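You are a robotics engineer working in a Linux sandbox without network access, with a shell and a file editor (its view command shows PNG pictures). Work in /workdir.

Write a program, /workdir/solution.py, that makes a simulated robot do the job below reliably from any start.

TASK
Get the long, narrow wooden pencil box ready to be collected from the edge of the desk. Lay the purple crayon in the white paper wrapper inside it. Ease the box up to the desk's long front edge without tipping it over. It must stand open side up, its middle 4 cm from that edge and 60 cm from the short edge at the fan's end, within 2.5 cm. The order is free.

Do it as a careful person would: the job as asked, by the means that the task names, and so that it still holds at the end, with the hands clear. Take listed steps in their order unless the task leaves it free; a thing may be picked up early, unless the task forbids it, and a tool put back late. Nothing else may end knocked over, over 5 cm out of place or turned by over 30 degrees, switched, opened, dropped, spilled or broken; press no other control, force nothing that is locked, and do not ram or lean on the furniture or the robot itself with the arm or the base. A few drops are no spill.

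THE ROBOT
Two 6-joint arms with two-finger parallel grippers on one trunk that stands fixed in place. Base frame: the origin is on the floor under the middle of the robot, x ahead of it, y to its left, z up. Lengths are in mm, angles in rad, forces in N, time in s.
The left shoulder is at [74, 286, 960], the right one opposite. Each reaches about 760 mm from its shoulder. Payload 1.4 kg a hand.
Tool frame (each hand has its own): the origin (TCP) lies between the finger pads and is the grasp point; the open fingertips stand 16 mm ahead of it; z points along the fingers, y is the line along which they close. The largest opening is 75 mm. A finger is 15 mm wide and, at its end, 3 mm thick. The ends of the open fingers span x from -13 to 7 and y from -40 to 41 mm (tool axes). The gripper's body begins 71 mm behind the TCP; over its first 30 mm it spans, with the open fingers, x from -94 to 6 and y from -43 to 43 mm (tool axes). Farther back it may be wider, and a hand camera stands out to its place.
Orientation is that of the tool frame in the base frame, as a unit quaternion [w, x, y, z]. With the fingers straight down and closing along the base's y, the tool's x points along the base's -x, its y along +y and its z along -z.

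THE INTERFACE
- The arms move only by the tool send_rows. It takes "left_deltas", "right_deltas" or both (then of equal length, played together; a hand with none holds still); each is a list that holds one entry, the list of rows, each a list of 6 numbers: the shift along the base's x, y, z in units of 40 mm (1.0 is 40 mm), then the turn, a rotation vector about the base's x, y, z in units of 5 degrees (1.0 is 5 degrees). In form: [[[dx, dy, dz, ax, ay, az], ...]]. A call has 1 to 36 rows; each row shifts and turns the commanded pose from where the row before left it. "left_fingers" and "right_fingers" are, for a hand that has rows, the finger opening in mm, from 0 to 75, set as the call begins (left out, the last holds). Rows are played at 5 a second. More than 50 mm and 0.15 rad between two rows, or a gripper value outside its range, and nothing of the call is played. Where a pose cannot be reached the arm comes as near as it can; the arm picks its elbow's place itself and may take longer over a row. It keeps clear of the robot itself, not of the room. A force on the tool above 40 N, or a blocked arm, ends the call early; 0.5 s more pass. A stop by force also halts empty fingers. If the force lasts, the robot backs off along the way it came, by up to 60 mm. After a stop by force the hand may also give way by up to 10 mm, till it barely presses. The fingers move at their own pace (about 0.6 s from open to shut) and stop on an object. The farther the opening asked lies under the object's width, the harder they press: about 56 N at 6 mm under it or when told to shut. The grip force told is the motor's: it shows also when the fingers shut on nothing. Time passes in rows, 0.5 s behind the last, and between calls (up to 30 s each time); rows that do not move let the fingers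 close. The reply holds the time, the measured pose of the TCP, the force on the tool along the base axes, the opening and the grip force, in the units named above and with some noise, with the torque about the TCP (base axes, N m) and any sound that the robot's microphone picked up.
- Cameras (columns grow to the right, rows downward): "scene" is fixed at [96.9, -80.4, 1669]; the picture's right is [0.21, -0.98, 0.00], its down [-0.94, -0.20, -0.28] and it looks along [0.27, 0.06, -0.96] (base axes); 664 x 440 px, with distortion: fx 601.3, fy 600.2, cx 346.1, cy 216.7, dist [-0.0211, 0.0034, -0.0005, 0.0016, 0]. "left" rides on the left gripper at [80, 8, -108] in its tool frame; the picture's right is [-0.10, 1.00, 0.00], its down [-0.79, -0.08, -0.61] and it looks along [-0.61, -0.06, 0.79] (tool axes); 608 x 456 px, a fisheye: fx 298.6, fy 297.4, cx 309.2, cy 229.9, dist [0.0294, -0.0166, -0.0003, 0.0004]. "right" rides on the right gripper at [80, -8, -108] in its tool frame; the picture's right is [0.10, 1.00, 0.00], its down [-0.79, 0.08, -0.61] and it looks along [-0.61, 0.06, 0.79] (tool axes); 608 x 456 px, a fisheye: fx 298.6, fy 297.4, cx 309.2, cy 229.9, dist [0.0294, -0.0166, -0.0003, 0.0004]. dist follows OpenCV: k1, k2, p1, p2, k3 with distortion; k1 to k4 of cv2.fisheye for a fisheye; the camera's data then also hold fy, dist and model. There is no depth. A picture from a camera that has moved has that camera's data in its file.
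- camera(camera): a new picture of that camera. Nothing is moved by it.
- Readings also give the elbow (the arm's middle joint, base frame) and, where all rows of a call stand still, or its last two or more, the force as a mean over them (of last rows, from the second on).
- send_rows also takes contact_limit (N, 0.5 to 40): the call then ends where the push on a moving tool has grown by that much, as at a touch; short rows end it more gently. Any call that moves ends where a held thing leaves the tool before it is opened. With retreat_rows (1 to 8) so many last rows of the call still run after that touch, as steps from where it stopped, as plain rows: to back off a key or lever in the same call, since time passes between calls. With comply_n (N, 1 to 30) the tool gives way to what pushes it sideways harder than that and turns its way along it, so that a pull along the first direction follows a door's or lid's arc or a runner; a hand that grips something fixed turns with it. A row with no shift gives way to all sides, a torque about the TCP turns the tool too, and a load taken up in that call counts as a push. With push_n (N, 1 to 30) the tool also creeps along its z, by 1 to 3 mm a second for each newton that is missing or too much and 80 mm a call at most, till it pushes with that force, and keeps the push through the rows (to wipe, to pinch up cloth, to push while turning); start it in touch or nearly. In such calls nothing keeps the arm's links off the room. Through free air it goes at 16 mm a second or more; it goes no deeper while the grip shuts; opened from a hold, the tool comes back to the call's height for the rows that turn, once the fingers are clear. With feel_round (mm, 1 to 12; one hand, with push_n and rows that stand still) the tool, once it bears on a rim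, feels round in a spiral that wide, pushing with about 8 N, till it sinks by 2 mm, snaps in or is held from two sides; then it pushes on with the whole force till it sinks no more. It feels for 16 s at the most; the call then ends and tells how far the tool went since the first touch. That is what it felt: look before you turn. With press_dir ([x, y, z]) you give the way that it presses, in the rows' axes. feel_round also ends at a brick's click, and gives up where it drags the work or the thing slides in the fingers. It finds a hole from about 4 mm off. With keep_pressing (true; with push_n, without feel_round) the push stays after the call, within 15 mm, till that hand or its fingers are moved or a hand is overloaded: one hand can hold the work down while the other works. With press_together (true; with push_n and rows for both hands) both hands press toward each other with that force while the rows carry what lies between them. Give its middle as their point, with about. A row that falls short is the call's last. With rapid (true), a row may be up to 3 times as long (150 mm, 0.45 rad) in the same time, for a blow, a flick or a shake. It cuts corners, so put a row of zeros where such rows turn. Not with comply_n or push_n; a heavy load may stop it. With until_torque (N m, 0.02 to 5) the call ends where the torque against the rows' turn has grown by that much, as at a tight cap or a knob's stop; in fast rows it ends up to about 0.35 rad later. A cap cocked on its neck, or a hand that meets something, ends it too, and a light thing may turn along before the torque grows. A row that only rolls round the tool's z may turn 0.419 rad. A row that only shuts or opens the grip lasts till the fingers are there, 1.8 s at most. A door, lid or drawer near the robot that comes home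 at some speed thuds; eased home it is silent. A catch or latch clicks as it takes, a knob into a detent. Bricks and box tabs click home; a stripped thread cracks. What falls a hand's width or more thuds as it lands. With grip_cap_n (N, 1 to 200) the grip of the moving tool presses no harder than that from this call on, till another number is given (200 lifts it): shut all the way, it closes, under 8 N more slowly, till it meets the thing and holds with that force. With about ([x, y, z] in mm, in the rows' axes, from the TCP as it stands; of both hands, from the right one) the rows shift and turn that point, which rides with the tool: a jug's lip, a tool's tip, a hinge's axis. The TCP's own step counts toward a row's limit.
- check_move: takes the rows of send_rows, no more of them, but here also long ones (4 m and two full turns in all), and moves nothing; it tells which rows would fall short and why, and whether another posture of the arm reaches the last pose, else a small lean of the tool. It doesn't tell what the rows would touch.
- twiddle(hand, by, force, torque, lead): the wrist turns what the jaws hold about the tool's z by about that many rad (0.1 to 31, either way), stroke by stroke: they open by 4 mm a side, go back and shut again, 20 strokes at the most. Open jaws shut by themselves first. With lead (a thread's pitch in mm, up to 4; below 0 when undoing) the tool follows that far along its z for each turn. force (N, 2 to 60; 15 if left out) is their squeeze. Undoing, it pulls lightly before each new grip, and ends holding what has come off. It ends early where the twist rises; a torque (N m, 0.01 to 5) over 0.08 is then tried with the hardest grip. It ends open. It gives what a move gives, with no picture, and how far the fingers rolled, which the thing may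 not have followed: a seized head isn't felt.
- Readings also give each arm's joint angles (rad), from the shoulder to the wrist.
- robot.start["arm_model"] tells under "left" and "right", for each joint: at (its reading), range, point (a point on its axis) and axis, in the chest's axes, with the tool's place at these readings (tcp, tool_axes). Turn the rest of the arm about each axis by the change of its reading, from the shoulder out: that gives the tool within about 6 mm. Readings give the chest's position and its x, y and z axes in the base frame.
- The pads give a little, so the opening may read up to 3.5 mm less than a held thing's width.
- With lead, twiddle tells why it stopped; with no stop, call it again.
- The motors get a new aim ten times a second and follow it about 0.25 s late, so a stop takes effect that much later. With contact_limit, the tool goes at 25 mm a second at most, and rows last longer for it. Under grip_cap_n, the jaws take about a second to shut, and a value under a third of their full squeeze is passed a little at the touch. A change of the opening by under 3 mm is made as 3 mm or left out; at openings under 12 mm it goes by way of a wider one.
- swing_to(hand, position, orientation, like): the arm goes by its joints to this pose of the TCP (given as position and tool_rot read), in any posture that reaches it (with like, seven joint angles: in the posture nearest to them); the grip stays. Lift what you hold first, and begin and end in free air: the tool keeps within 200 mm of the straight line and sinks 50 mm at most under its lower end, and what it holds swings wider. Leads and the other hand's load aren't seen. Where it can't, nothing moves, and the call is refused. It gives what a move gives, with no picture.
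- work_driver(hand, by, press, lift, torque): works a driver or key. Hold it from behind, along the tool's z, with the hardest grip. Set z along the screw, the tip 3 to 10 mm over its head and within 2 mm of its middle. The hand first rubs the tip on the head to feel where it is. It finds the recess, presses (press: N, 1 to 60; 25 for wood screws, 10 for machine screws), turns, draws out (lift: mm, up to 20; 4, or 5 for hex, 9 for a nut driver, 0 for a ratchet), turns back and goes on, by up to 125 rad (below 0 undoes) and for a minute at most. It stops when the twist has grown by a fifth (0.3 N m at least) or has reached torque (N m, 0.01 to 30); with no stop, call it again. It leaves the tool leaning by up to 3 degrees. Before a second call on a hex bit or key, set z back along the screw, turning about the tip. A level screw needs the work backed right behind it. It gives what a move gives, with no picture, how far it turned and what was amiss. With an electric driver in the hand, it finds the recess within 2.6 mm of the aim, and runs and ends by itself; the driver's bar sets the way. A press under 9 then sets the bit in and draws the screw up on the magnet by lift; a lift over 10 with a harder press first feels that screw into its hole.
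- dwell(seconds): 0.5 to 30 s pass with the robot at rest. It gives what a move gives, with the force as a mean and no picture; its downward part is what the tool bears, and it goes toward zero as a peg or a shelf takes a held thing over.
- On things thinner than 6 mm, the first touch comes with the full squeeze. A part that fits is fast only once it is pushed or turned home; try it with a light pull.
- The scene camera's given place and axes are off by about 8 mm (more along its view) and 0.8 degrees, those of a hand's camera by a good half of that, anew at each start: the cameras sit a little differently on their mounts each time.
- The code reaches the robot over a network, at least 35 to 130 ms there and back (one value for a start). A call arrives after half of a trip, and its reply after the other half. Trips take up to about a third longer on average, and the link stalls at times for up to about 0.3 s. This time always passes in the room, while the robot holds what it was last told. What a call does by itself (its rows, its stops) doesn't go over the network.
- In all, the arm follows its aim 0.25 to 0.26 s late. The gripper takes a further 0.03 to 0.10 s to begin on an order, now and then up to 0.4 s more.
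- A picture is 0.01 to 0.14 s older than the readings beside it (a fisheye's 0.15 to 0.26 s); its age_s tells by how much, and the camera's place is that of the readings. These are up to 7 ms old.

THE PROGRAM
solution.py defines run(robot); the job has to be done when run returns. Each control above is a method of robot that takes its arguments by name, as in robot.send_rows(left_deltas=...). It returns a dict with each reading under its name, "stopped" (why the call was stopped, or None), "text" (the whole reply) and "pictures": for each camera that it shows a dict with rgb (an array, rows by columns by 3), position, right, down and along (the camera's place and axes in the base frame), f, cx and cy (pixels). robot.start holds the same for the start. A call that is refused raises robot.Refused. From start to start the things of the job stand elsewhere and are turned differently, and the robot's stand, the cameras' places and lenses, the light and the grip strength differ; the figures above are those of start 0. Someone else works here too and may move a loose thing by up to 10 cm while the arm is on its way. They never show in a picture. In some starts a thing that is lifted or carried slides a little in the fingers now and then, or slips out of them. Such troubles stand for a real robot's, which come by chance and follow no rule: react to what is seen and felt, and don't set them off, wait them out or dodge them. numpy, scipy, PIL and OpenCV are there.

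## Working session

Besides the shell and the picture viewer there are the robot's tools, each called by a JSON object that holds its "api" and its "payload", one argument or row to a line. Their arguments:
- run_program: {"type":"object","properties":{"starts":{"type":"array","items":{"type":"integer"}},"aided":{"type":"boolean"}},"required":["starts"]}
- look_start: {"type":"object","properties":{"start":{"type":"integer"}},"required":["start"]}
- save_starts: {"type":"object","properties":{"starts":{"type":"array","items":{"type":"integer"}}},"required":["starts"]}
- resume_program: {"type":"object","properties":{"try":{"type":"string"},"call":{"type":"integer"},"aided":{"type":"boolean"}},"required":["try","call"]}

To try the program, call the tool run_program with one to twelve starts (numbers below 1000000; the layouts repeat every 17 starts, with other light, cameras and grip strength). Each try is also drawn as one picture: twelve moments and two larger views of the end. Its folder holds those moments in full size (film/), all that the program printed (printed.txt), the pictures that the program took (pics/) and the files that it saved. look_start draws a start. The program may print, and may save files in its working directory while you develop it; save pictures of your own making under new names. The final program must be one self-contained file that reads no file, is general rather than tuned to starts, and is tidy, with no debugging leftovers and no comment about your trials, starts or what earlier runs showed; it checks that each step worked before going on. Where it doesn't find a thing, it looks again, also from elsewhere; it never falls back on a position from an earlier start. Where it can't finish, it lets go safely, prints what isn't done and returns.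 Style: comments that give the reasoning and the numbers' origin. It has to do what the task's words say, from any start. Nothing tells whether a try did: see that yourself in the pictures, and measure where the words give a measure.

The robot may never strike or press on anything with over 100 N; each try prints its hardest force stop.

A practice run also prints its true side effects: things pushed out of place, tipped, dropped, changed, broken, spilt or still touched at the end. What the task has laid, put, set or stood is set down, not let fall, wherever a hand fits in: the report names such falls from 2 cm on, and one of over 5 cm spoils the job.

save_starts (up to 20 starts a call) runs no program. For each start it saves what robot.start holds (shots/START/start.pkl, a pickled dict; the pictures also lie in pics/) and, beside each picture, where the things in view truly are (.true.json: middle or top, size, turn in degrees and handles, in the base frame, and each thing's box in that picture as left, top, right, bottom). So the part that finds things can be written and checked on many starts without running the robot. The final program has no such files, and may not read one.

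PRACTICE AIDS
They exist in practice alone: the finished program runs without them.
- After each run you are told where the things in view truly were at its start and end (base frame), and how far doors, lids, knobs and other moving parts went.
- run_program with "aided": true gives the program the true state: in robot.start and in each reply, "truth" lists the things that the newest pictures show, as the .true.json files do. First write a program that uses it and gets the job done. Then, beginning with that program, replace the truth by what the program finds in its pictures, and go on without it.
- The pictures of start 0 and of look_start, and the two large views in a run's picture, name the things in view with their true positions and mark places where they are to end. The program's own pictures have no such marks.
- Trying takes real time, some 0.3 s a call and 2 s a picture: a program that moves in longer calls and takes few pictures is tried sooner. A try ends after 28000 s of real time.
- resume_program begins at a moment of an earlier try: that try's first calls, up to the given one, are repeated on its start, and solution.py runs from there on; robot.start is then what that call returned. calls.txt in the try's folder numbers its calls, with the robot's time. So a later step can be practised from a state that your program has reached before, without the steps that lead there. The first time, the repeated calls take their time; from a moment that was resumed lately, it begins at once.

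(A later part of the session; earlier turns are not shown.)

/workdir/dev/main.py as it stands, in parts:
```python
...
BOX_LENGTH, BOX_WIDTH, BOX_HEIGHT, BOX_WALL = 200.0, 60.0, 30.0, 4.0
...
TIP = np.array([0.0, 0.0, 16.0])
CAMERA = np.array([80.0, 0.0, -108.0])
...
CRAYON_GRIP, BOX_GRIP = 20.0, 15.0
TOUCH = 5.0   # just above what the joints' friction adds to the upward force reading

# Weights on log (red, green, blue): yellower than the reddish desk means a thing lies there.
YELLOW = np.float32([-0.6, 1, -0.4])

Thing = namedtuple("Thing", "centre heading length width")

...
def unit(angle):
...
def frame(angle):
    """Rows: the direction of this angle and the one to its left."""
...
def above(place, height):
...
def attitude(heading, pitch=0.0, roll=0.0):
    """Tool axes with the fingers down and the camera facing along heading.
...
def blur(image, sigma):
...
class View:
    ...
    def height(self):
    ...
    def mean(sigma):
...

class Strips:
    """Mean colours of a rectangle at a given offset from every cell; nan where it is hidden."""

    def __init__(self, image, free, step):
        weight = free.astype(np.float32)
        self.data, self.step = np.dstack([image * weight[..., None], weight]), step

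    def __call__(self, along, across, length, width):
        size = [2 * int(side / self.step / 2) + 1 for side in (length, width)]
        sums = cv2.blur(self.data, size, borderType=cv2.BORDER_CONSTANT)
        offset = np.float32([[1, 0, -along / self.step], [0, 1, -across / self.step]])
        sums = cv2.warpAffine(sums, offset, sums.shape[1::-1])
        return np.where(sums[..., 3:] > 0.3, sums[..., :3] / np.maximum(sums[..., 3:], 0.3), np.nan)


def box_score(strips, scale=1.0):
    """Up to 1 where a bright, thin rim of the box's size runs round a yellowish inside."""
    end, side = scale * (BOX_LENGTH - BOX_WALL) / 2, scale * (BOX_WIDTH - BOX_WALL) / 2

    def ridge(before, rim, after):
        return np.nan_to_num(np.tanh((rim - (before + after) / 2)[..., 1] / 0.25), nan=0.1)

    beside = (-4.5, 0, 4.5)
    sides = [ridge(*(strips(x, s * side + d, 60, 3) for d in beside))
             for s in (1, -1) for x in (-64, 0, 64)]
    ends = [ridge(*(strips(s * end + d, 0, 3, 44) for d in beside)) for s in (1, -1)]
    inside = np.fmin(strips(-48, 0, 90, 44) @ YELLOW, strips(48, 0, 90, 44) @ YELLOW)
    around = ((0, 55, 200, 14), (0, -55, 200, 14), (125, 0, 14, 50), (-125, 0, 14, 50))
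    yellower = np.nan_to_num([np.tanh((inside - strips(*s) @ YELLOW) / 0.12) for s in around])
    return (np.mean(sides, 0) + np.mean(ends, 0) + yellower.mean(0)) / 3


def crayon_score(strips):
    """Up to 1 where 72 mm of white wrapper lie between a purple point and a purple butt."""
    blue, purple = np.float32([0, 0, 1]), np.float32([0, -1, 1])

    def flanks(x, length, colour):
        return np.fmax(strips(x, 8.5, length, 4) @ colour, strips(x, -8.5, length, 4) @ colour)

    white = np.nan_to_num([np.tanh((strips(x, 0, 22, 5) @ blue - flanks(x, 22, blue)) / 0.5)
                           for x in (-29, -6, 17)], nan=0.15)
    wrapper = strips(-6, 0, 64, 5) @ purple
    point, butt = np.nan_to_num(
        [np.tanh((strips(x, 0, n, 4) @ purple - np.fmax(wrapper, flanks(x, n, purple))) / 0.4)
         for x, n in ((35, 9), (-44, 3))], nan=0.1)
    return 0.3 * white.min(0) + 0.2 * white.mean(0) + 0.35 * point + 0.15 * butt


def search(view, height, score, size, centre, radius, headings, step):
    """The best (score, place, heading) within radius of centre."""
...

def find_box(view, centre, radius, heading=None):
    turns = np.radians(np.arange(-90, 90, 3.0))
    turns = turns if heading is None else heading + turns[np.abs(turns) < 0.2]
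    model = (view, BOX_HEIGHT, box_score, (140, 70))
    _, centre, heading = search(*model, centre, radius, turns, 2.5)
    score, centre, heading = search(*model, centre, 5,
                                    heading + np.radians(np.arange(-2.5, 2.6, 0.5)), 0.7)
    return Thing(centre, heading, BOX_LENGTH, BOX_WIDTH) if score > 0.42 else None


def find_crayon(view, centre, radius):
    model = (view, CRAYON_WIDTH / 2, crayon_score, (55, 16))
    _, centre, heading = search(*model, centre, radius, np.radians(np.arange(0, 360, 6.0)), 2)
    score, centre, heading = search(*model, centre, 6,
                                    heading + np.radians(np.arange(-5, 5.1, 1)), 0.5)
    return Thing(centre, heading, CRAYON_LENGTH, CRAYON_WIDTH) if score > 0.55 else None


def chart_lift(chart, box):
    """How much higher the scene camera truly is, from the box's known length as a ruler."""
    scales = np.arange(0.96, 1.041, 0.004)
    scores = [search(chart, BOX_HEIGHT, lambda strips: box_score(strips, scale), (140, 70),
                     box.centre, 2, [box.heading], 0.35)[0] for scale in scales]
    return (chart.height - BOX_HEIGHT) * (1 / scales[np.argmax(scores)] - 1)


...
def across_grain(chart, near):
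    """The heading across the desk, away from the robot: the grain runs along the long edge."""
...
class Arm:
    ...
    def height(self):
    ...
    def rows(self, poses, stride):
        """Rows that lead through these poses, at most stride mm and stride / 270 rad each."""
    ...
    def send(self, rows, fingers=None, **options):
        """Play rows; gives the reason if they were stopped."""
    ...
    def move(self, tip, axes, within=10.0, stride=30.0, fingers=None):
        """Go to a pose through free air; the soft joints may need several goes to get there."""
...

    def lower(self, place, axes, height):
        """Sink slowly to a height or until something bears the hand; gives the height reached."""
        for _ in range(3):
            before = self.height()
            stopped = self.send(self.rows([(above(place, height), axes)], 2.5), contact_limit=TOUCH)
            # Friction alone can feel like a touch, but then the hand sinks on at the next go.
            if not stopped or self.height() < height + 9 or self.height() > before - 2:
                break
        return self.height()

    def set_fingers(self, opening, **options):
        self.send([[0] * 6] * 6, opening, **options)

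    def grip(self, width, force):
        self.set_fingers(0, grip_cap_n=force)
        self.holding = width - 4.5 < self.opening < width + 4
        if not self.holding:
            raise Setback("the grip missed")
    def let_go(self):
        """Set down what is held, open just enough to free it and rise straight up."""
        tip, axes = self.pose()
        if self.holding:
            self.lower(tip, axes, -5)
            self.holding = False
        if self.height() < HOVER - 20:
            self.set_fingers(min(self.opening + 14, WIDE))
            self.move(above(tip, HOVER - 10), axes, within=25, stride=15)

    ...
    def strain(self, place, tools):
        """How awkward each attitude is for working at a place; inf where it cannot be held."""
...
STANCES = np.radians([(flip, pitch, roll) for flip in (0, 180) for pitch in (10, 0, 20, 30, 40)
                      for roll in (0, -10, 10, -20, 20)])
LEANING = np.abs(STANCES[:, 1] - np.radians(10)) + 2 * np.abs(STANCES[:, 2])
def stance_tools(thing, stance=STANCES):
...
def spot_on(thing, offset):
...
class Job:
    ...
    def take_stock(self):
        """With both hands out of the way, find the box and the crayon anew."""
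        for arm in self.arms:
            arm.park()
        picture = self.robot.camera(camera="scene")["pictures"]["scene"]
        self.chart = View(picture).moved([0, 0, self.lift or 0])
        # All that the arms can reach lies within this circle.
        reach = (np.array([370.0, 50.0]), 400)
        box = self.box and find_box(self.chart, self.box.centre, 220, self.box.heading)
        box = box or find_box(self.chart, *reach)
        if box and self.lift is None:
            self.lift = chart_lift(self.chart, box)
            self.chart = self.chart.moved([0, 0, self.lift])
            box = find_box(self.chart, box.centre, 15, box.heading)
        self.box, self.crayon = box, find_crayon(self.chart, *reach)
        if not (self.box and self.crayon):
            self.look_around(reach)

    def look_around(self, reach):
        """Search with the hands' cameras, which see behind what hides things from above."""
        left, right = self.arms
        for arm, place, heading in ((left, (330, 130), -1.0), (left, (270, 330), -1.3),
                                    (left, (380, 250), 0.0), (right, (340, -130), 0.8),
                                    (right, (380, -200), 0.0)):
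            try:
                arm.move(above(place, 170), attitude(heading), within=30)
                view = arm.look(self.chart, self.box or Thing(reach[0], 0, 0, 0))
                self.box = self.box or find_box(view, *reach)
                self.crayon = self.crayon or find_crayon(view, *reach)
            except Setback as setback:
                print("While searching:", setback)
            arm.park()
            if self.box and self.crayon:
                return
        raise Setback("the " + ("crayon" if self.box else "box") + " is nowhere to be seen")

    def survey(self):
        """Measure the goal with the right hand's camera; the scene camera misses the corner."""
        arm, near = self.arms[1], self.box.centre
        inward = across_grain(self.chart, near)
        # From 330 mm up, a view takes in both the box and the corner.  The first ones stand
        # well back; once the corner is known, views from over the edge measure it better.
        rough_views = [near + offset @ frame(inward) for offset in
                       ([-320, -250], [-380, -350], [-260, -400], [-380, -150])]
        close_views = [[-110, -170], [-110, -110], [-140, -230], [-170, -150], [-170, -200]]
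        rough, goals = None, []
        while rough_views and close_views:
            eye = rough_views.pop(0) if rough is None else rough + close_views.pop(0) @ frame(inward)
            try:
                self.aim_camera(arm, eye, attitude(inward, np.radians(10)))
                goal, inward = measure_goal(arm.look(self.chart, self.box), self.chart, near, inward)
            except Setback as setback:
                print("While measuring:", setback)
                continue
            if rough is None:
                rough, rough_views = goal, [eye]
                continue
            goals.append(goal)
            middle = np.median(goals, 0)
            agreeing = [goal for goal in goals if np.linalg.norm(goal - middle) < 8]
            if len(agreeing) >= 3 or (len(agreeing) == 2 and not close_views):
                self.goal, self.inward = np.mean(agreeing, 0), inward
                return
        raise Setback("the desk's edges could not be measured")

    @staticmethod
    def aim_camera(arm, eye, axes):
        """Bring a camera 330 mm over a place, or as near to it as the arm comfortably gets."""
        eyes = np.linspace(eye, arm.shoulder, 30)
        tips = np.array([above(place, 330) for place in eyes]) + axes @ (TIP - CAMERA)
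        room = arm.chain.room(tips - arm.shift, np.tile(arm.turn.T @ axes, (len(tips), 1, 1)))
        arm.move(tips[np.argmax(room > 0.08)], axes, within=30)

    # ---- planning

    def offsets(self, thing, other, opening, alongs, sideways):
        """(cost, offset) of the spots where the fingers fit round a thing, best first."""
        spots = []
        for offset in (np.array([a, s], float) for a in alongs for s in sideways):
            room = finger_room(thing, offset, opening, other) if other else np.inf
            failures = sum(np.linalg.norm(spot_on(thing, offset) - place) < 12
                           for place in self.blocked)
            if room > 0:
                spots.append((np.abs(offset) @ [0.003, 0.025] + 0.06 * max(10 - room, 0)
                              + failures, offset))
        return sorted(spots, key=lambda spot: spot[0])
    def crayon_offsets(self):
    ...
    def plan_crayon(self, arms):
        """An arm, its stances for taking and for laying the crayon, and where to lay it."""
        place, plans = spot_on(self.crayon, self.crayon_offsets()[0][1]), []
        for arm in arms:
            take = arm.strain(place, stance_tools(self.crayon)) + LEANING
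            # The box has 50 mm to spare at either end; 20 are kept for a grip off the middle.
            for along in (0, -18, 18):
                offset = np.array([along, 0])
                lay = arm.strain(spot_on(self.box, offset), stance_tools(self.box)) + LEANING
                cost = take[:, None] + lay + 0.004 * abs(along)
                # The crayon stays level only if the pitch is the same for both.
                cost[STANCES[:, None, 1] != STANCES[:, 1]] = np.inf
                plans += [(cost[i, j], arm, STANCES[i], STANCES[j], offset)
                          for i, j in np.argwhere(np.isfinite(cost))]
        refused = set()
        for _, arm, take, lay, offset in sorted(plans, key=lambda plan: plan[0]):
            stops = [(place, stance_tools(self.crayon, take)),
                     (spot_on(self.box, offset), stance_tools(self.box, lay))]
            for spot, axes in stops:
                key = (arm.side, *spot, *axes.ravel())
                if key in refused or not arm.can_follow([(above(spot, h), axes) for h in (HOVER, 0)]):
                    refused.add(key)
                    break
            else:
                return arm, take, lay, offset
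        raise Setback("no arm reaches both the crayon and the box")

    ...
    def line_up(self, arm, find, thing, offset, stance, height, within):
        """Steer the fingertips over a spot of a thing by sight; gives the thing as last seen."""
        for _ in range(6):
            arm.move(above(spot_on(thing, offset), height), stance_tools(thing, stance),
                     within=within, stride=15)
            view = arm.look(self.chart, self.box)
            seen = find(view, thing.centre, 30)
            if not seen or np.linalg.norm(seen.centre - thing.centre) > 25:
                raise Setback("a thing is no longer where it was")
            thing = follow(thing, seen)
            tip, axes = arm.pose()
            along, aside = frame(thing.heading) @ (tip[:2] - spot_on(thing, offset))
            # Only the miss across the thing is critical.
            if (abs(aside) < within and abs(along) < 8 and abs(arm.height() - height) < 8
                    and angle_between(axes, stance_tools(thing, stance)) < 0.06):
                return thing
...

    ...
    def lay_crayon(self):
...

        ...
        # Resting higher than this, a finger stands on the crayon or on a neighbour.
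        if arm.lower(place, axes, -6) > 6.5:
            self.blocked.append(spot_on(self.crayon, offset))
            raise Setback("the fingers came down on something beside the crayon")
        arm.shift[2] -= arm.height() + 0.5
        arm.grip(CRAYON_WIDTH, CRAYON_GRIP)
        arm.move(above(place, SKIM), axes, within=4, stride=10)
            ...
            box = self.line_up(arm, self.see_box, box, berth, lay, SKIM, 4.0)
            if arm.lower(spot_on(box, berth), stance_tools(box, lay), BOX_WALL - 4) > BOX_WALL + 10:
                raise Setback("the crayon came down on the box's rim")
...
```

View /workdir/dev/m1.png

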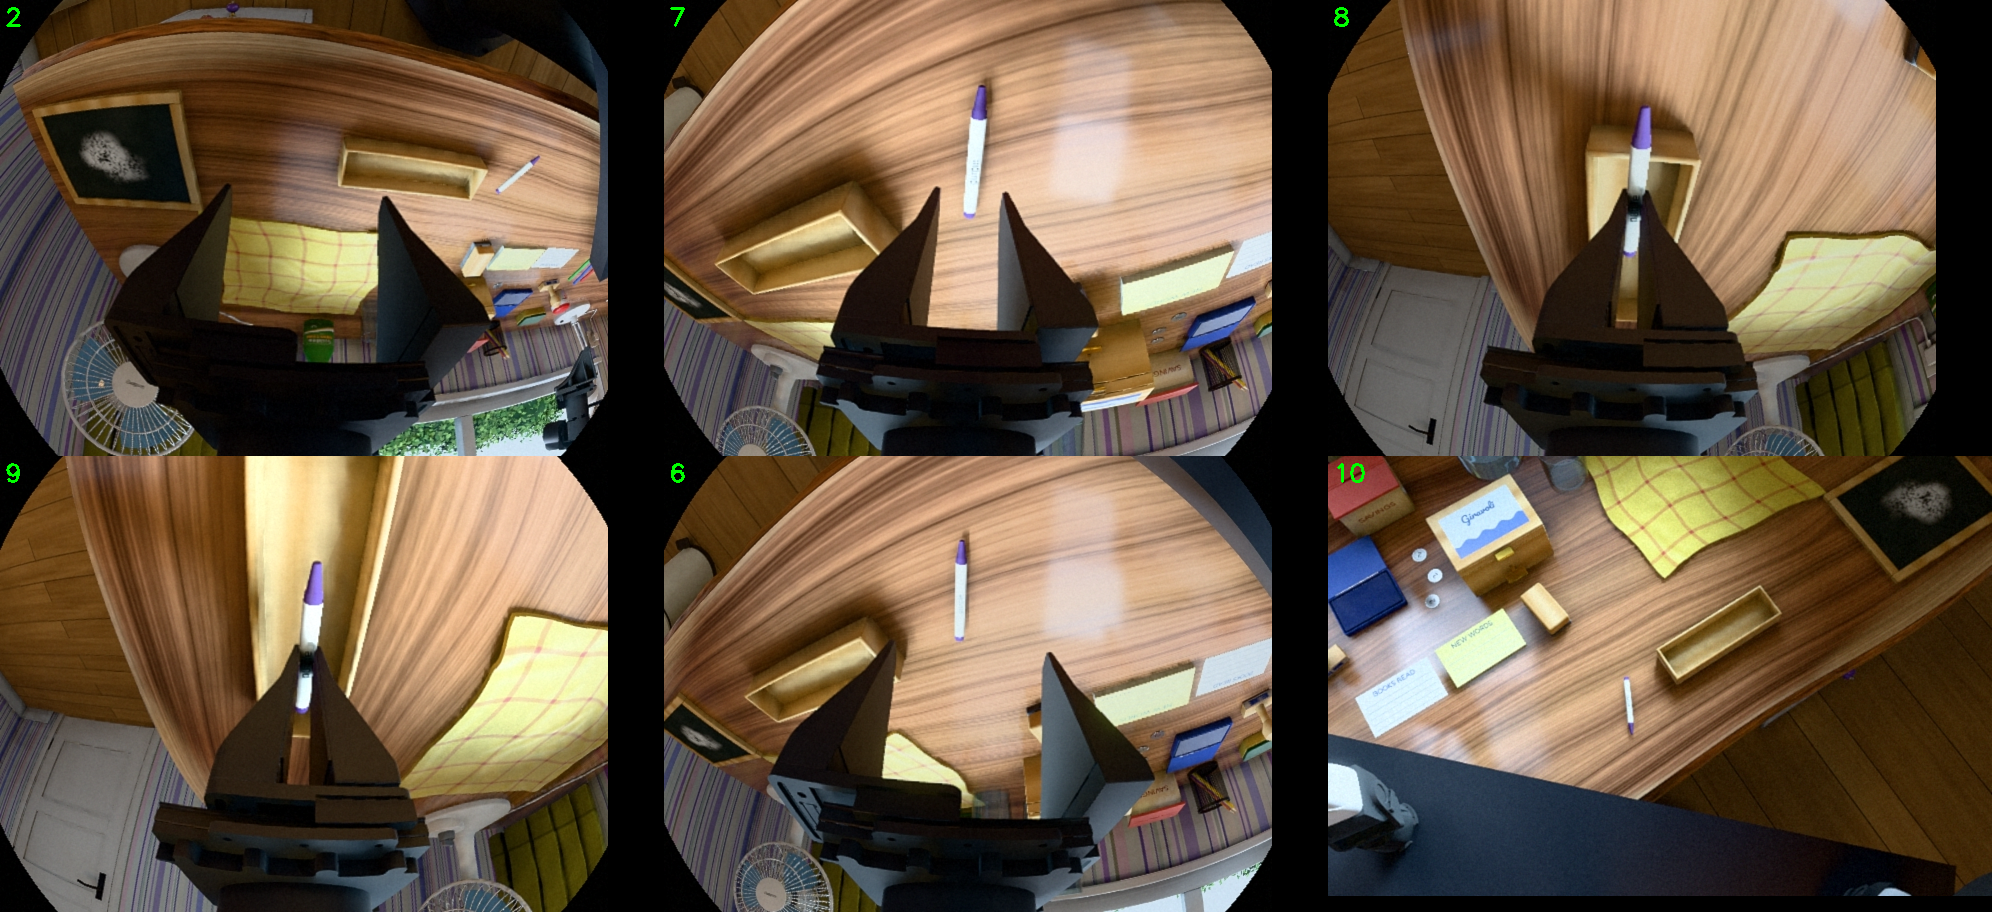

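```bash
cd /workdir/dev; python3 - <<'E'
s=open('main.py').read()
def rep(a,b,n=1):
    global s
    assert s.count(a)>=1,a
    s=s.replace(a,b)
def between(a,b,new):
    global s
    i=s.index(a);j=s.index(b,i);s=s[:i]+new+s[j:]
rep("TOUCH = 5.0   # just above what the joints' friction adds to the upward force reading\n",
"BUMP = 14.0   # more than the joints' friction shows as force on the way down\nTOUCH = 2.0   # a press is reckoned without that friction, so it can be this light\n")
between("class Strips:","def crayon_score",'''class Strips:
    """Mean colours of a rectangle at a given offset from every cell; nan where it is hidden."""

    def __init__(self, image, free, step):
        weight = free.astype(np.float32)
        self.data, self.step = np.dstack([image * weight[..., None], weight]), step
        self.means = {}

    def __call__(self, colour, along, across, length, width):
        key = (*colour, length, width)
        if key not in self.means:
            size = [2 * int(side / self.step / 2) + 1 for side in (length, width)]
            sums = cv2.blur(self.data, size, borderType=cv2.BORDER_CONSTANT)
            share = np.where(sums[..., 3] > 0.3, sums[..., 3], np.float32("nan"))
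            self.means[key] = sums[..., :3] @ colour / share
        offset = np.float32([[1, 0, -along / self.step], [0, 1, -across / self.step]])
        return cv2.warpAffine(self.means[key], offset, self.data.shape[1::-1], borderValue=np.nan)


def ridge(before, rim, after):
    # The rim faces the light and is about a quarter brighter than the walls and the desk.
    return np.nan_to_num(np.tanh((rim - (before + after) / 2) / 0.25), nan=0.1)


def box_ends(strips, scale=1.0):
    end = scale * (BOX_LENGTH - BOX_WALL) / 2
    return np.array([ridge(*(strips(GREEN, s * end + d, 0, 3, 44) for d in (-4.5, 0, 4.5)))
                     for s in (1, -1)])


def box_score(strips):
    """Up to 1 where a bright, thin rim of the box's size runs round a yellowish inside."""
    side = (BOX_WIDTH - BOX_WALL) / 2
    sides = [ridge(*(strips(GREEN, x, s * side + d, 60, 3) for d in (-4.5, 0, 4.5)))
             for s in (1, -1) for x in (-64, 0, 64)]
    inside = np.fmin(strips(YELLOW, -48, 0, 90, 44), strips(YELLOW, 48, 0, 90, 44))
    around = ((0, 55, 200, 14), (0, -55, 200, 14), (125, 0, 14, 50), (-125, 0, 14, 50))
    yellower = np.nan_to_num([np.tanh((inside - strips(YELLOW, *s)) / 0.12) for s in around])
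    return (np.mean(sides, 0) + box_ends(strips).mean(0) + yellower.mean(0)) / 3


''')
between("    blue, purple = np.float32","    return 0.3 * white.min",'''    def flanks(colour, x, length):
        return np.fmax(strips(colour, x, 8.5, length, 4), strips(colour, x, -8.5, length, 4))

    white = np.nan_to_num([np.tanh((strips(BLUE, x, 0, 22, 4) - flanks(BLUE, x, 22)) / 0.5)
                           for x in (-29, -6, 17)], nan=0.15)
    wrapper = strips(PURPLE, -6, 0, 64, 4)
    point, butt = np.nan_to_num(
        [np.tanh((strips(PURPLE, x, 0, n, 4) - np.fmax(wrapper, flanks(PURPLE, x, n))) / 0.4)
         for x, n in ((35, 9), (-44, 3))], nan=0.1)
''')
rep("YELLOW = np.float32([-0.6, 1, -0.4])\n","YELLOW = np.float32([-0.6, 1, -0.4])\nGREEN, BLUE, PURPLE = np.float32([[0, 1, 0], [0, 0, 1], [0, -1, 1]])\n")
between("def find_box(","def find_crayon",'''def find_box(view, near, radius, heading=None):
    turns = np.radians(np.arange(-90, 90, 3.0))
    turns = turns if heading is None else heading + turns[np.abs(turns) < 0.2]
    size = (140, 70)
    _, centre, heading = search(view, BOX_HEIGHT, box_score, size, near, radius, turns, 2.5)
    turns = heading + np.radians(np.arange(-2.5, 2.6, 0.5))
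    score, centre, heading = search(view, BOX_HEIGHT, box_score, size, centre, 5, turns, 0.7)
    if score < 0.38:
        return None
    # With neither end in view, the picture says nothing about the place lengthwise.
    if search(view, BOX_HEIGHT, lambda strips: box_ends(strips).max(0), size, centre, 2,
              [heading], 0.7)[0] < 0.3:
        centre = centre + unit(heading) * (unit(heading) @ (near - centre))
    return Thing(centre, heading, BOX_LENGTH, BOX_WIDTH)


''')
rep("""    scores = [search(chart, BOX_HEIGHT, lambda strips: box_score(strips, scale), (140, 70),
                     box.centre, 2, [box.heading], 0.35)[0] for scale in scales]""",
"""    scores = [search(chart, BOX_HEIGHT, lambda strips: box_ends(strips, scale).mean(0), (115, 30),
                     box.centre, 4, [box.heading], 0.35)[0] for scale in scales]""")
between("    def lower(self","    def set_fingers",'''    def lower(self, place, axes, height):
        """Sink slowly to a height unless something is in the way; gives the height reached."""
        for _ in range(3):
            stopped = self.send(self.rows([(above(place, height), axes)], 2.5), contact_limit=BUMP)
            # A true bump shows as a force that lasts; friction's share does not.
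            if not stopped or self.reading[self.side + "_force"][2] > BUMP / 2:
                break
        return self.height()

    def touch_down(self, place, axes, floor):
        """Come to rest on what lies below, expected at that height; gives the height reached."""
        # Sight gives the height to about 3 mm; the rest of the way is felt.
        self.lower(place, axes, floor + 5)
        self.send([[0] * 6] * 7, push_n=TOUCH, press_dir=[0, 0, -1])
        return self.height()

''')
rep("            self.lower(tip, axes, -5)\n","            self.touch_down(tip, axes, 0)\n")
rep("if arm.lower(place, axes, -6) > 6.5:","if arm.touch_down(place, axes, 0) > 6.5:")
rep("        arm.shift[2] -= arm.height() + 0.5\n","")
rep("if arm.lower(spot_on(box, berth), stance_tools(box, lay), BOX_WALL - 4) > BOX_WALL + 10:","if arm.touch_down(spot_on(box, berth), stance_tools(box, lay), BOX_WALL) > 18:")
between("    @staticmethod\n    def aim_camera","    # ---- planning",'''    @staticmethod
    def aim_camera(arm, eye, inward):
        """Bring a camera 330 mm over a place, or as near to it as the arm comfortably gets."""
        axes = attitude(inward, np.radians(10))
        # Standing back costs less accuracy than standing to one side.
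        retreats = np.mgrid[-300:1:20, -240:241:30].reshape(2, -1).T
        retreats = retreats[np.argsort(np.linalg.norm(retreats * [1, 1.8], axis=1))]
        tips = np.array([above(place, 330) for place in eye + retreats @ frame(inward)])
        tips += axes @ (TIP - CAMERA)
        room = arm.chain.room(tips - arm.shift, np.tile(arm.turn.T @ axes, (len(tips), 1, 1)))
        arm.move(tips[np.argmax(room > 0.08)], axes, within=30)

''')
rep("self.aim_camera(arm, eye, attitude(inward, np.radians(10)))","self.aim_camera(arm, eye, inward)")
rep("close_views = [[-110, -170], [-110, -110], [-140, -230], [-170, -150], [-170, -200]]","close_views = [[-120, -210], [-120, -160], [-170, -260], [-200, -190], [-220, -230]]")
between("        place, plans = spot_on(self.crayon","        refused = set()",'''        grip = self.crayon_offsets()[0][1]
        place, plans = spot_on(self.crayon, grip), []
        forward = np.cos(STANCES[:, 0])
        for arm in arms:
            take = arm.strain(place, stance_tools(self.crayon)) + LEANING
            for along in (-24, 0, 24):
                offset = np.array([along, 0])
                lay = arm.strain(spot_on(self.box, offset), stance_tools(self.box)) + LEANING
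                # Short of the box's middle, the camera still sees the end behind the fingers.
                cost = take[:, None] + lay + 0.006 * along * forward
                # The box has 50 mm to spare at either end; 20 of them are kept for errors.
                cost[np.abs(along - grip[0] * np.outer(forward, forward)) > 30] = np.inf
                # The crayon stays level only if the pitch is the same for both.
                cost[STANCES[:, None, 1] != STANCES[:, 1]] = np.inf
                plans += [(cost[i, j], arm, STANCES[i], STANCES[j], offset)
                          for i, j in np.argwhere(np.isfinite(cost))]
''')
rep("""            seen = find(view, thing.centre, 30)
            if not seen or np.linalg.norm(seen.centre - thing.centre) > 25:
""","""            # With a load the hand follows a thing that was moved; empty, it starts afresh.
            stray = 130 if arm.holding else 25
            seen = find(view, thing.centre, stray + 10)
            if not seen or np.linalg.norm(seen.centre - thing.centre) > stray:
""")
between("        box = self.box and find_box(self.chart","        if box and self.lift is None",'''        # The box is first sought lying as it did before, or along the desk.
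        along = self.box.heading if self.box else across_grain(self.chart, reach[0]) + np.pi / 2
        box = find_box(self.chart, *reach, along, 0.6) or find_box(self.chart, *reach, None, 0.5)
''')
rep("def find_box(view, near, radius, heading=None):","def find_box(view, near, radius, heading=None, least=0.38):")
rep("if score < 0.38:","if score < least:")
rep("self.box = self.box or find_box(view, *reach)","self.box = self.box or find_box(view, *reach, None, 0.55)")
open('main.py','w').write(s)
E
python3 -c "import main"
```

```text
(no output)
```

{"api": "run_program", "payload": {
  "starts": [0],
  "aided": true
}}

```text
start 0: the program ran to its end; ended at 135 s after 56 calls; force stops 0; side effects: none; picture: runs/007_start0/film.png
truly, at the start (base frame, mm): crayon middle [310.0, 42.0, 764.0], turned -161.0 degrees; pencil box top [449.0, -74.0, 764.0], turned 135.0 degrees; pencil box middle [449.0, -74.0, 775.0], turned 135.0 degrees; walnut desk top [389.0, 346.0, 760.0], turned 45.0 degrees; felt board eraser middle [435.0, 209.0, 776.0], turned 53.0 degrees; notepad middle [354.0, 297.0, 764.0], turned -43.0 degrees; winding key middle [480.0, 267.0, 796.0], turned to -0.0 degrees (shut 0.0, open 1440.0); music box lid middle [530.0, 318.0, 850.0], turned to -0.0 degrees (shut 0.0, open 100.0); reading record card middle [251.0, 399.0, 760.0], turned -45.0 degrees; music box middle [530.0, 318.0, 797.0], turned 45.0 degrees; coin middle [417.0, 403.0, 761.0], turned 45.0 degrees; coin middle [463.0, 414.0, 761.0], turned 75.0 degrees
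truly, at the end (base frame, mm): crayon middle [331.0, -140.0, 768.0], turned 134.0 degrees; pencil box top [366.0, -150.0, 764.0], turned 135.0 degrees; pencil box middle [366.0, -150.0, 775.0], turned 135.0 degrees; walnut desk top [389.0, 346.0, 760.0], turned 45.0 degrees; rubber stamp middle [276.0, 530.0, 799.0], turned -33.0 degrees; reading record card middle [251.0, 399.0, 760.0], turned -45.0 degrees; coloured pencil middle [153.0, 527.0, 763.0], turned -135.0 degrees; ink pad middle [392.0, 505.0, 767.0], turned 45.0 degrees; dial middle [248.0, 658.0, 808.0], turned to 0.0 degrees (shut 0.0, open 355.0); coloured pencil middle [139.0, 577.0, 763.0], turned -127.0 degrees; coin middle [417.0, 403.0, 761.0], turned 45.0 degrees; reading timer middle [248.0, 658.0, 777.0], turned -45.0 degrees; notepad middle [354.0, 297.0, 764.0], turned -43.0 degrees; coloured pencil middle [100.0, 595.0, 763.0], turned -138.0 degrees; ink pad lid middle [445.0, 558.0, 772.0], turned to 180.0 degrees (shut 0.0, open 180.0); coin middle [463.0, 414.0, 761.0], turned 75.0 degrees
truly, parts that move: winding key turns from 0 (shut) to 1440 (open) degrees: -0 at the start, -0 to -0 on the way, -0 at the end; music box lid turns from 0 (shut) to 100 (open) degrees: -0 at the start, -0 to -0 on the way, -0 at the end; dial turns from 0 (shut) to 355 (open) degrees: 0 at the start, 0 to 0 on the way, 0 at the end; ink pad lid turns from 0 (shut) to 180 (open) degrees: 180 at the start, 180 to 180 on the way, 180 at the end
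Done: the crayon lies in the box, and the box stands at its place by the edge.
```

```bash
cd /workdir; head -120 runs/007_start0/trace.txt | grep -v "pic \|mount\|reg d" | cut -c1-170
```

```text
  0.0  l t4 n17 aim [250.0, 480.0, 225.0] [-0.0, -0.0, 0.0] err [-0.2, -1.7, 0.3] [0.6, 0.0, 0.3] F[-1.9, -2.3, -2.5] o75.0 
  0.0  r t7 n12 aim [250.0, -480.0, 225.0] [-0.0, -0.0, 0.0] err [-1.3, -0.9, 0.2] [-0.3, 0.2, -0.2] F[1.6, 0.0, 0.3] o75.0 
  0.6    find pencil box 0.84 [428.0, -80.5] 135.4 vs truth [-21.0, -6.5] 0.4
  0.6    find pencil box 0.99 [430.0, -80.4] 135.4 vs truth [-19.0, -6.4] 0.4
  1.3    find pencil box 0.86 [432.8, -80.7] 135.4 vs truth [-16.2, -6.7] 0.4
  1.3    find pencil box 0.99 [433.8, -79.7] 135.4 vs truth [-15.2, -5.7] 0.4
  3.7    find crayon 0.85 [292.3, 35.2] 199.0 vs truth [-17.7, -6.8] 0.0
  3.7 STOCK lift 14.292682926829347 ['the crayon is not in the box', 'the box is not at its place by the edge'] boxerr None
  3.7  r t13 n9 aim [441.0, -413.4, 221.8] [42.7, 10.0, 0.0] err [-0.4, -1.7, 3.8] [0.1, -0.2, -0.1] F[-5.4, 1.0, -2.6] o75.0 
  8.0   look shift [-12.3, -14.4, 7.7] turn [-0.7, -0.6, -2.7] h 233.3
  8.4   GOAL [357.5, -153.3] 44.6 42.7 err uv [0.8, 2.5] cam [-619.4, -571.6]
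  8.4  r t19 n7 aim [455.7, -309.3, 221.8] [44.6, 10.0, 0.0] err [0.4, 2.6, -1.9] [0.6, -0.0, 0.7] F[-5.2, 0.1, -2.4] o75.0 
 13.4   look shift [-15.6, -7.5, 3.9] turn [-0.4, -1.3, -3.0] h 216.1
 13.8   GOAL [355.6, -151.7] 44.6 44.6 err uv [0.7, 5.0] cam [-512.7, -508.3]
 13.8  r t26 n3 aim [441.6, -295.0, 221.8] [44.6, 10.0, 0.0] err [3.8, -0.8, -7.7] [0.1, 0.6, -0.0] F[6.2, -0.9, 2.6] o75.0 
 18.3   look shift [-15.8, -6.9, 3.8] turn [-0.5, -1.3, -3.1] h 214.0
 18.7   GOAL [356.9, -153.2] 44.6 44.6 err uv [0.5, 3.0] cam [-511.9, -499.5]
 18.7  r t33 n5 aim [434.2, -358.6, 221.8] [44.6, 10.0, 0.0] err [0.9, 0.3, 1.7] [-0.5, -0.2, -0.5] F[5.8, -0.9, 1.9] o75.0 
 22.9   look shift [-16.3, -6.9, 3.9] turn [-0.7, -1.3, -2.9] h 223.6
 23.3   GOAL [356.5, -152.8] 44.6 44.6 err uv [0.5, 3.6] cam [-564.5, -534.1]
 23.3  r t40 n10 aim [250.0, -480.0, 225.0] [-0.0, -0.0, 0.0] err [0.1, -0.6, 4.2] [-0.2, -0.5, 0.7] F[2.1, -1.9, 1.0] o75.0 
 23.8    find pencil box 0.86 [433.0, -80.9] 135.4 vs truth [-16.0, -6.9] 0.4
 23.8    find pencil box 0.99 [433.9, -79.9] 135.4 vs truth [-15.1, -5.9] 0.4
 26.0    find crayon 0.85 [292.3, 35.2] 199.0 vs truth [-17.7, -6.8] 0.0
 26.0 STOCK lift 14.292682926829347 ['the crayon is not in the box', 'the box is not at its place by the edge'] boxerr [104.9, -2.8]
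 26.1 PLAN crayon right [180.0, 10.0, 0.0] [180.0, 10.0, 0.0] [24  0]
 26.1  r t47 n20 aim [292.3, 35.2, 95.0] [19.0, 10.0, -0.0] err [-3.0, 1.4, 1.0] [0.6, 0.6, -0.3] F[-2.2, -5.3, -0.9] o75.0 
 28.6   look shift [-20.2, -0.6, 2.7] turn [0.7, -1.3, -3.1] h 98.7
 28.8    find crayon 0.82 [294.0, 36.3] 199.0 vs truth [-16.0, -5.7] 0.0
 28.8  r t52 n6 fingers F[-1.3, -3.1, -0.5] o30.0 
 28.8  r t54 n7 aim [294.0, 36.3, 43.0] [19.0, 10.0, -0.0] err [-1.9, -0.9, -0.1] [-0.3, -0.3, -0.1] F[-2.9, -3.7, 1.2] o30.0 
 30.3   look shift [-21.7, -0.7, 1.9] turn [0.7, -1.3, -2.8] h 42.1
 30.4    find crayon 0.81 [294.3, 37.0] 199.0 vs truth [-15.7, -5.0] 0.0
 30.4  r t60 n15 aim [294.3, 37.0, 5.0] [19.0, 10.0, -0.0] err [2.9, 3.1, 4.6] [0.1, -0.6, 0.1] F[0.1, 0.6, 1.8] o30.0 
 30.4  r t62 n7 fingers F[-0.7, 0.6, 5.2] o30.2 
 30.4  r t65 n6 fingers F[0.4, 0.3, 3.6] o6.8 
 30.4  r t67 n6 aim [294.3, 37.0, 43.0] [19.0, 10.0, -0.0] err [-3.3, -4.2, -16.3] [-1.0, 1.0, -0.1] F[-1.3, -0.4, -1.2] o6.8 
 30.4  r t68 n4 aim [294.3, 37.0, 43.0] [19.0, 10.0, -0.0] err [-1.0, -0.1, -2.5] [-0.1, 0.5, 0.0] F[-0.5, -1.2, -1.6] o6.8 
 30.4  r t74 n23 aim [355.1, -13.5, 43.0] [-44.6, 10.0, -0.0] err [1.2, 3.6, 9.6] [0.1, -1.2, 0.5] F[-1.8, -0.8, 0.3] o6.8 
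 30.4  r t75 n3 aim [355.1, -13.5, 43.0] [-44.6, 10.0, -0.0] err [2.2, 0.3, 3.7] [0.0, -0.7, -0.4] F[-1.3, -1.1, 1.5] o6.8 
 31.5   look shift [-16.0, -2.8, 1.4] turn [0.9, -2.2, -2.6] h 46.3
 31.8    find pencil box 0.39 [422.6, -71.7] 134.9 vs truth [-26.4, 2.3] -0.1
 31.8    find pencil box 0.36 [421.6, -72.7] 134.9 vs truth [-27.4, 1.3] -0.1
 31.8  r t78 n6 aim [405.7, -54.7, 43.0] [-45.1, 10.0, 0.0] err [-0.6, -1.4, -2.1] [-0.4, -0.1, -0.5] F[-4.8, -3.1, -0.1] o6.8 
 32.6   look shift [-16.1, -2.5, 1.4] turn [0.7, -2.3, -2.7] h 40.9
 32.9    find pencil box 0.58 [432.0, -80.0] 135.4 vs truth [-17.0, -6.0] 0.4
 32.9    find pencil box 0.98 [433.0, -79.0] 135.4 vs truth [-16.0, -5.0] 0.4
 32.9  r t80 n3 aim [414.9, -63.2, 43.0] [-44.6, 10.0, -0.0] err [-0.1, -0.4, -0.7] [-0.3, 0.3, 0.0] F[-2.6, -1.1, 0.7] o6.8 
 33.8   look shift [-16.0, -2.3, 1.3] turn [0.5, -2.3, -2.8] h 42.2
 34.1    find pencil box 0.53 [432.0, -80.0] 135.4 vs truth [-17.0, -6.0] 0.4
 34.1    find pencil box 0.99 [433.0, -79.0] 135.4 vs truth [-16.0, -5.0] 0.4
 34.1  r t85 n14 aim [414.9, -63.2, 9.0] [-44.6, 10.0, -0.0] err [2.3, 0.7, 3.2] [0.1, -0.3, -0.1] F[-3.5, -1.6, 1.4] o6.8 
 34.1  r t87 n7 fingers F[0.6, 0.7, 4.3] o6.8 
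 34.1  r t89 n6 fingers F[-1.7, -1.0, 4.4] o20.8 
 34.1  r t91 n8 aim [417.6, -62.0, 85.0] [-44.8, 10.2, 0.4] err [-5.5, -3.1, -21.4] [-0.8, 1.9, 0.1] F[0.3, -0.1, -2.0] o20.8 
 34.1  r t93 n4 aim [417.6, -62.0, 85.0] [-44.8, 10.2, 0.4] err [0.6, 0.1, 0.5] [0.3, -0.1, 0.0] F[-1.7, 0.0, -1.9] o20.8 
 34.1  r t97 n19 aim [250.0, -480.0, 225.0] [-0.0, -0.0, 0.0] err [1.0, 2.2, 10.0] [0.7, -0.3, -0.2] F[-1.5, 2.0, -1.7] o75.0 
 34.6    find pencil box 0.84 [432.2, -81.7] 135.9 vs truth [-15.8, -6.7] 0.9
 34.7    find pencil box 0.99 [433.2, -80.7] 135.9 vs truth [-14.8, -5.7] 0.9
 36.8    find crayon 0.82 [408.2, -64.4] 137.0 vs truth [-14.8, -6.4] 2.0
 36.8 STOCK lift 14.292682926829347 ['the box is not at its place by the edge'] boxerr [103.7, -2.8]
 37.1 PLAN slide right [180.0, 10.0, 0.0] [0. 0.]
 37.1  r t104 n18 aim [432.2, -81.7, 95.0] [-44.1, 10.0, 0.0] err [0.0, -2.0, 0.5] [0.7, 0.1, 0.3] F[-4.9, -2.5, 0.1] o75.0 
 38.2   look shift [-13.0, -4.7, 2.3] turn [0.8, -1.7, -3.0] h 97.8
 38.5    find pencil box 0.70 [431.7, -81.2] 135.9 vs truth [-16.3, -6.2] 0.9
 38.5    find pencil box 0.96 [430.7, -82.2] 135.9 vs truth [-17.3, -7.2] 0.9
 38.5  r t107 n6 aim [431.7, -81.2, 43.0] [-44.1, 10.0, 0.0] err [-1.3, -0.6, 2.2] [-0.1, 0.2, -0.6] F[-3.1, -1.9, 0.6] o75.0 
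 38.5  r t109 n3 aim [431.7, -81.2, 43.0] [-44.1, 10.0, 0.0] err [0.8, 1.1, 0.1] [-0.1, -0.4, -0.1] F[-2.0, -2.5, 1.2] o75.0 
 39.5   look shift [-14.9, -4.0, 1.6] turn [0.7, -2.1, -3.0] h 42.4
 39.7    find pencil box 0.71 [430.4, -80.0] 135.9 vs truth [-17.6, -5.0] 0.9
 39.7    find pencil box 0.94 [429.4, -81.0] 135.9 vs truth [-18.6, -6.0] 0.9
 39.7  r t113 n13 aim [430.4, -80.0, 10.0] [-44.1, 10.0, 0.0] err [4.1, 2.3, 2.4] [0.0, -0.6, 0.4] F[0.0, -0.6, 1.9] o75.0 
 39.7  r t116 n6 fingers F[-0.7, 0.1, 1.7] o59.8 
 39.7  r t121 n20 aim [354.6, -150.8, 10.4] [-45.4, 10.0, 0.0] err [9.6, 6.8, -0.5] [0.9, -1.7, 0.2] F[3.6, 2.1, 1.0] o59.8 
 39.7  r t122 n4 aim [354.6, -150.8, 10.4] [-45.4, 10.0, 0.0] err [-2.2, -1.3, -0.8] [-0.2, 0.3, -0.1] F[2.8, 1.1, 1.2] o59.8 
 39.7  r t123 n2 aim [352.4, -152.2, 5.0] [-45.4, 9.9, -0.4] err [0.3, -0.1, 4.4] [0.1, -0.1, -0.1] F[1.4, 1.3, 4.2] o59.8 
 39.8  r t125 n7 fingers F[0.8, 1.5, 5.1] o59.8 
 39.8  r t127 n6 fingers F[-0.3, 0.2, 2.9] o73.8 
 39.8  r t129 n8 aim [352.4, -152.2, 85.0] [-45.4, 9.9, -0.4] err [-8.0, -4.2, -12.6] [-0.7, 2.1, -0.1] F[0.4, 0.7, -2.4] o73.8 
 39.8  r t131 n4 aim [352.4, -152.2, 85.0] [-45.4, 9.9, -0.4] err [-0.3, -0.3, 0.8] [0.1, -0.2, 0.0] F[0.0, 0.4, -1.0] o73.8 
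 39.8  r t134 n15 aim [250.0, -480.0, 225.0] [-0.0, -0.0, 0.0] err [2.9, 1.9, 3.1] [0.3, -0.3, -0.3] F[-2.6, 2.9, -1.4] o73.8 
 40.3    find pencil box 0.84 [351.1, -157.1] 135.9 vs truth [-14.9, -7.1] 0.9
 40.3    find pencil box 1.00 [352.1, -156.1] 135.9 vs truth [-13.9, -6.1] 0.9
 42.4    find crayon 0.86 [316.8, -149.4] 135.0 vs truth [-14.2, -9.4] 1.0
 42.4 STOCK lift 14.292682926829347 [] boxerr [-7.0, 0.5]
```

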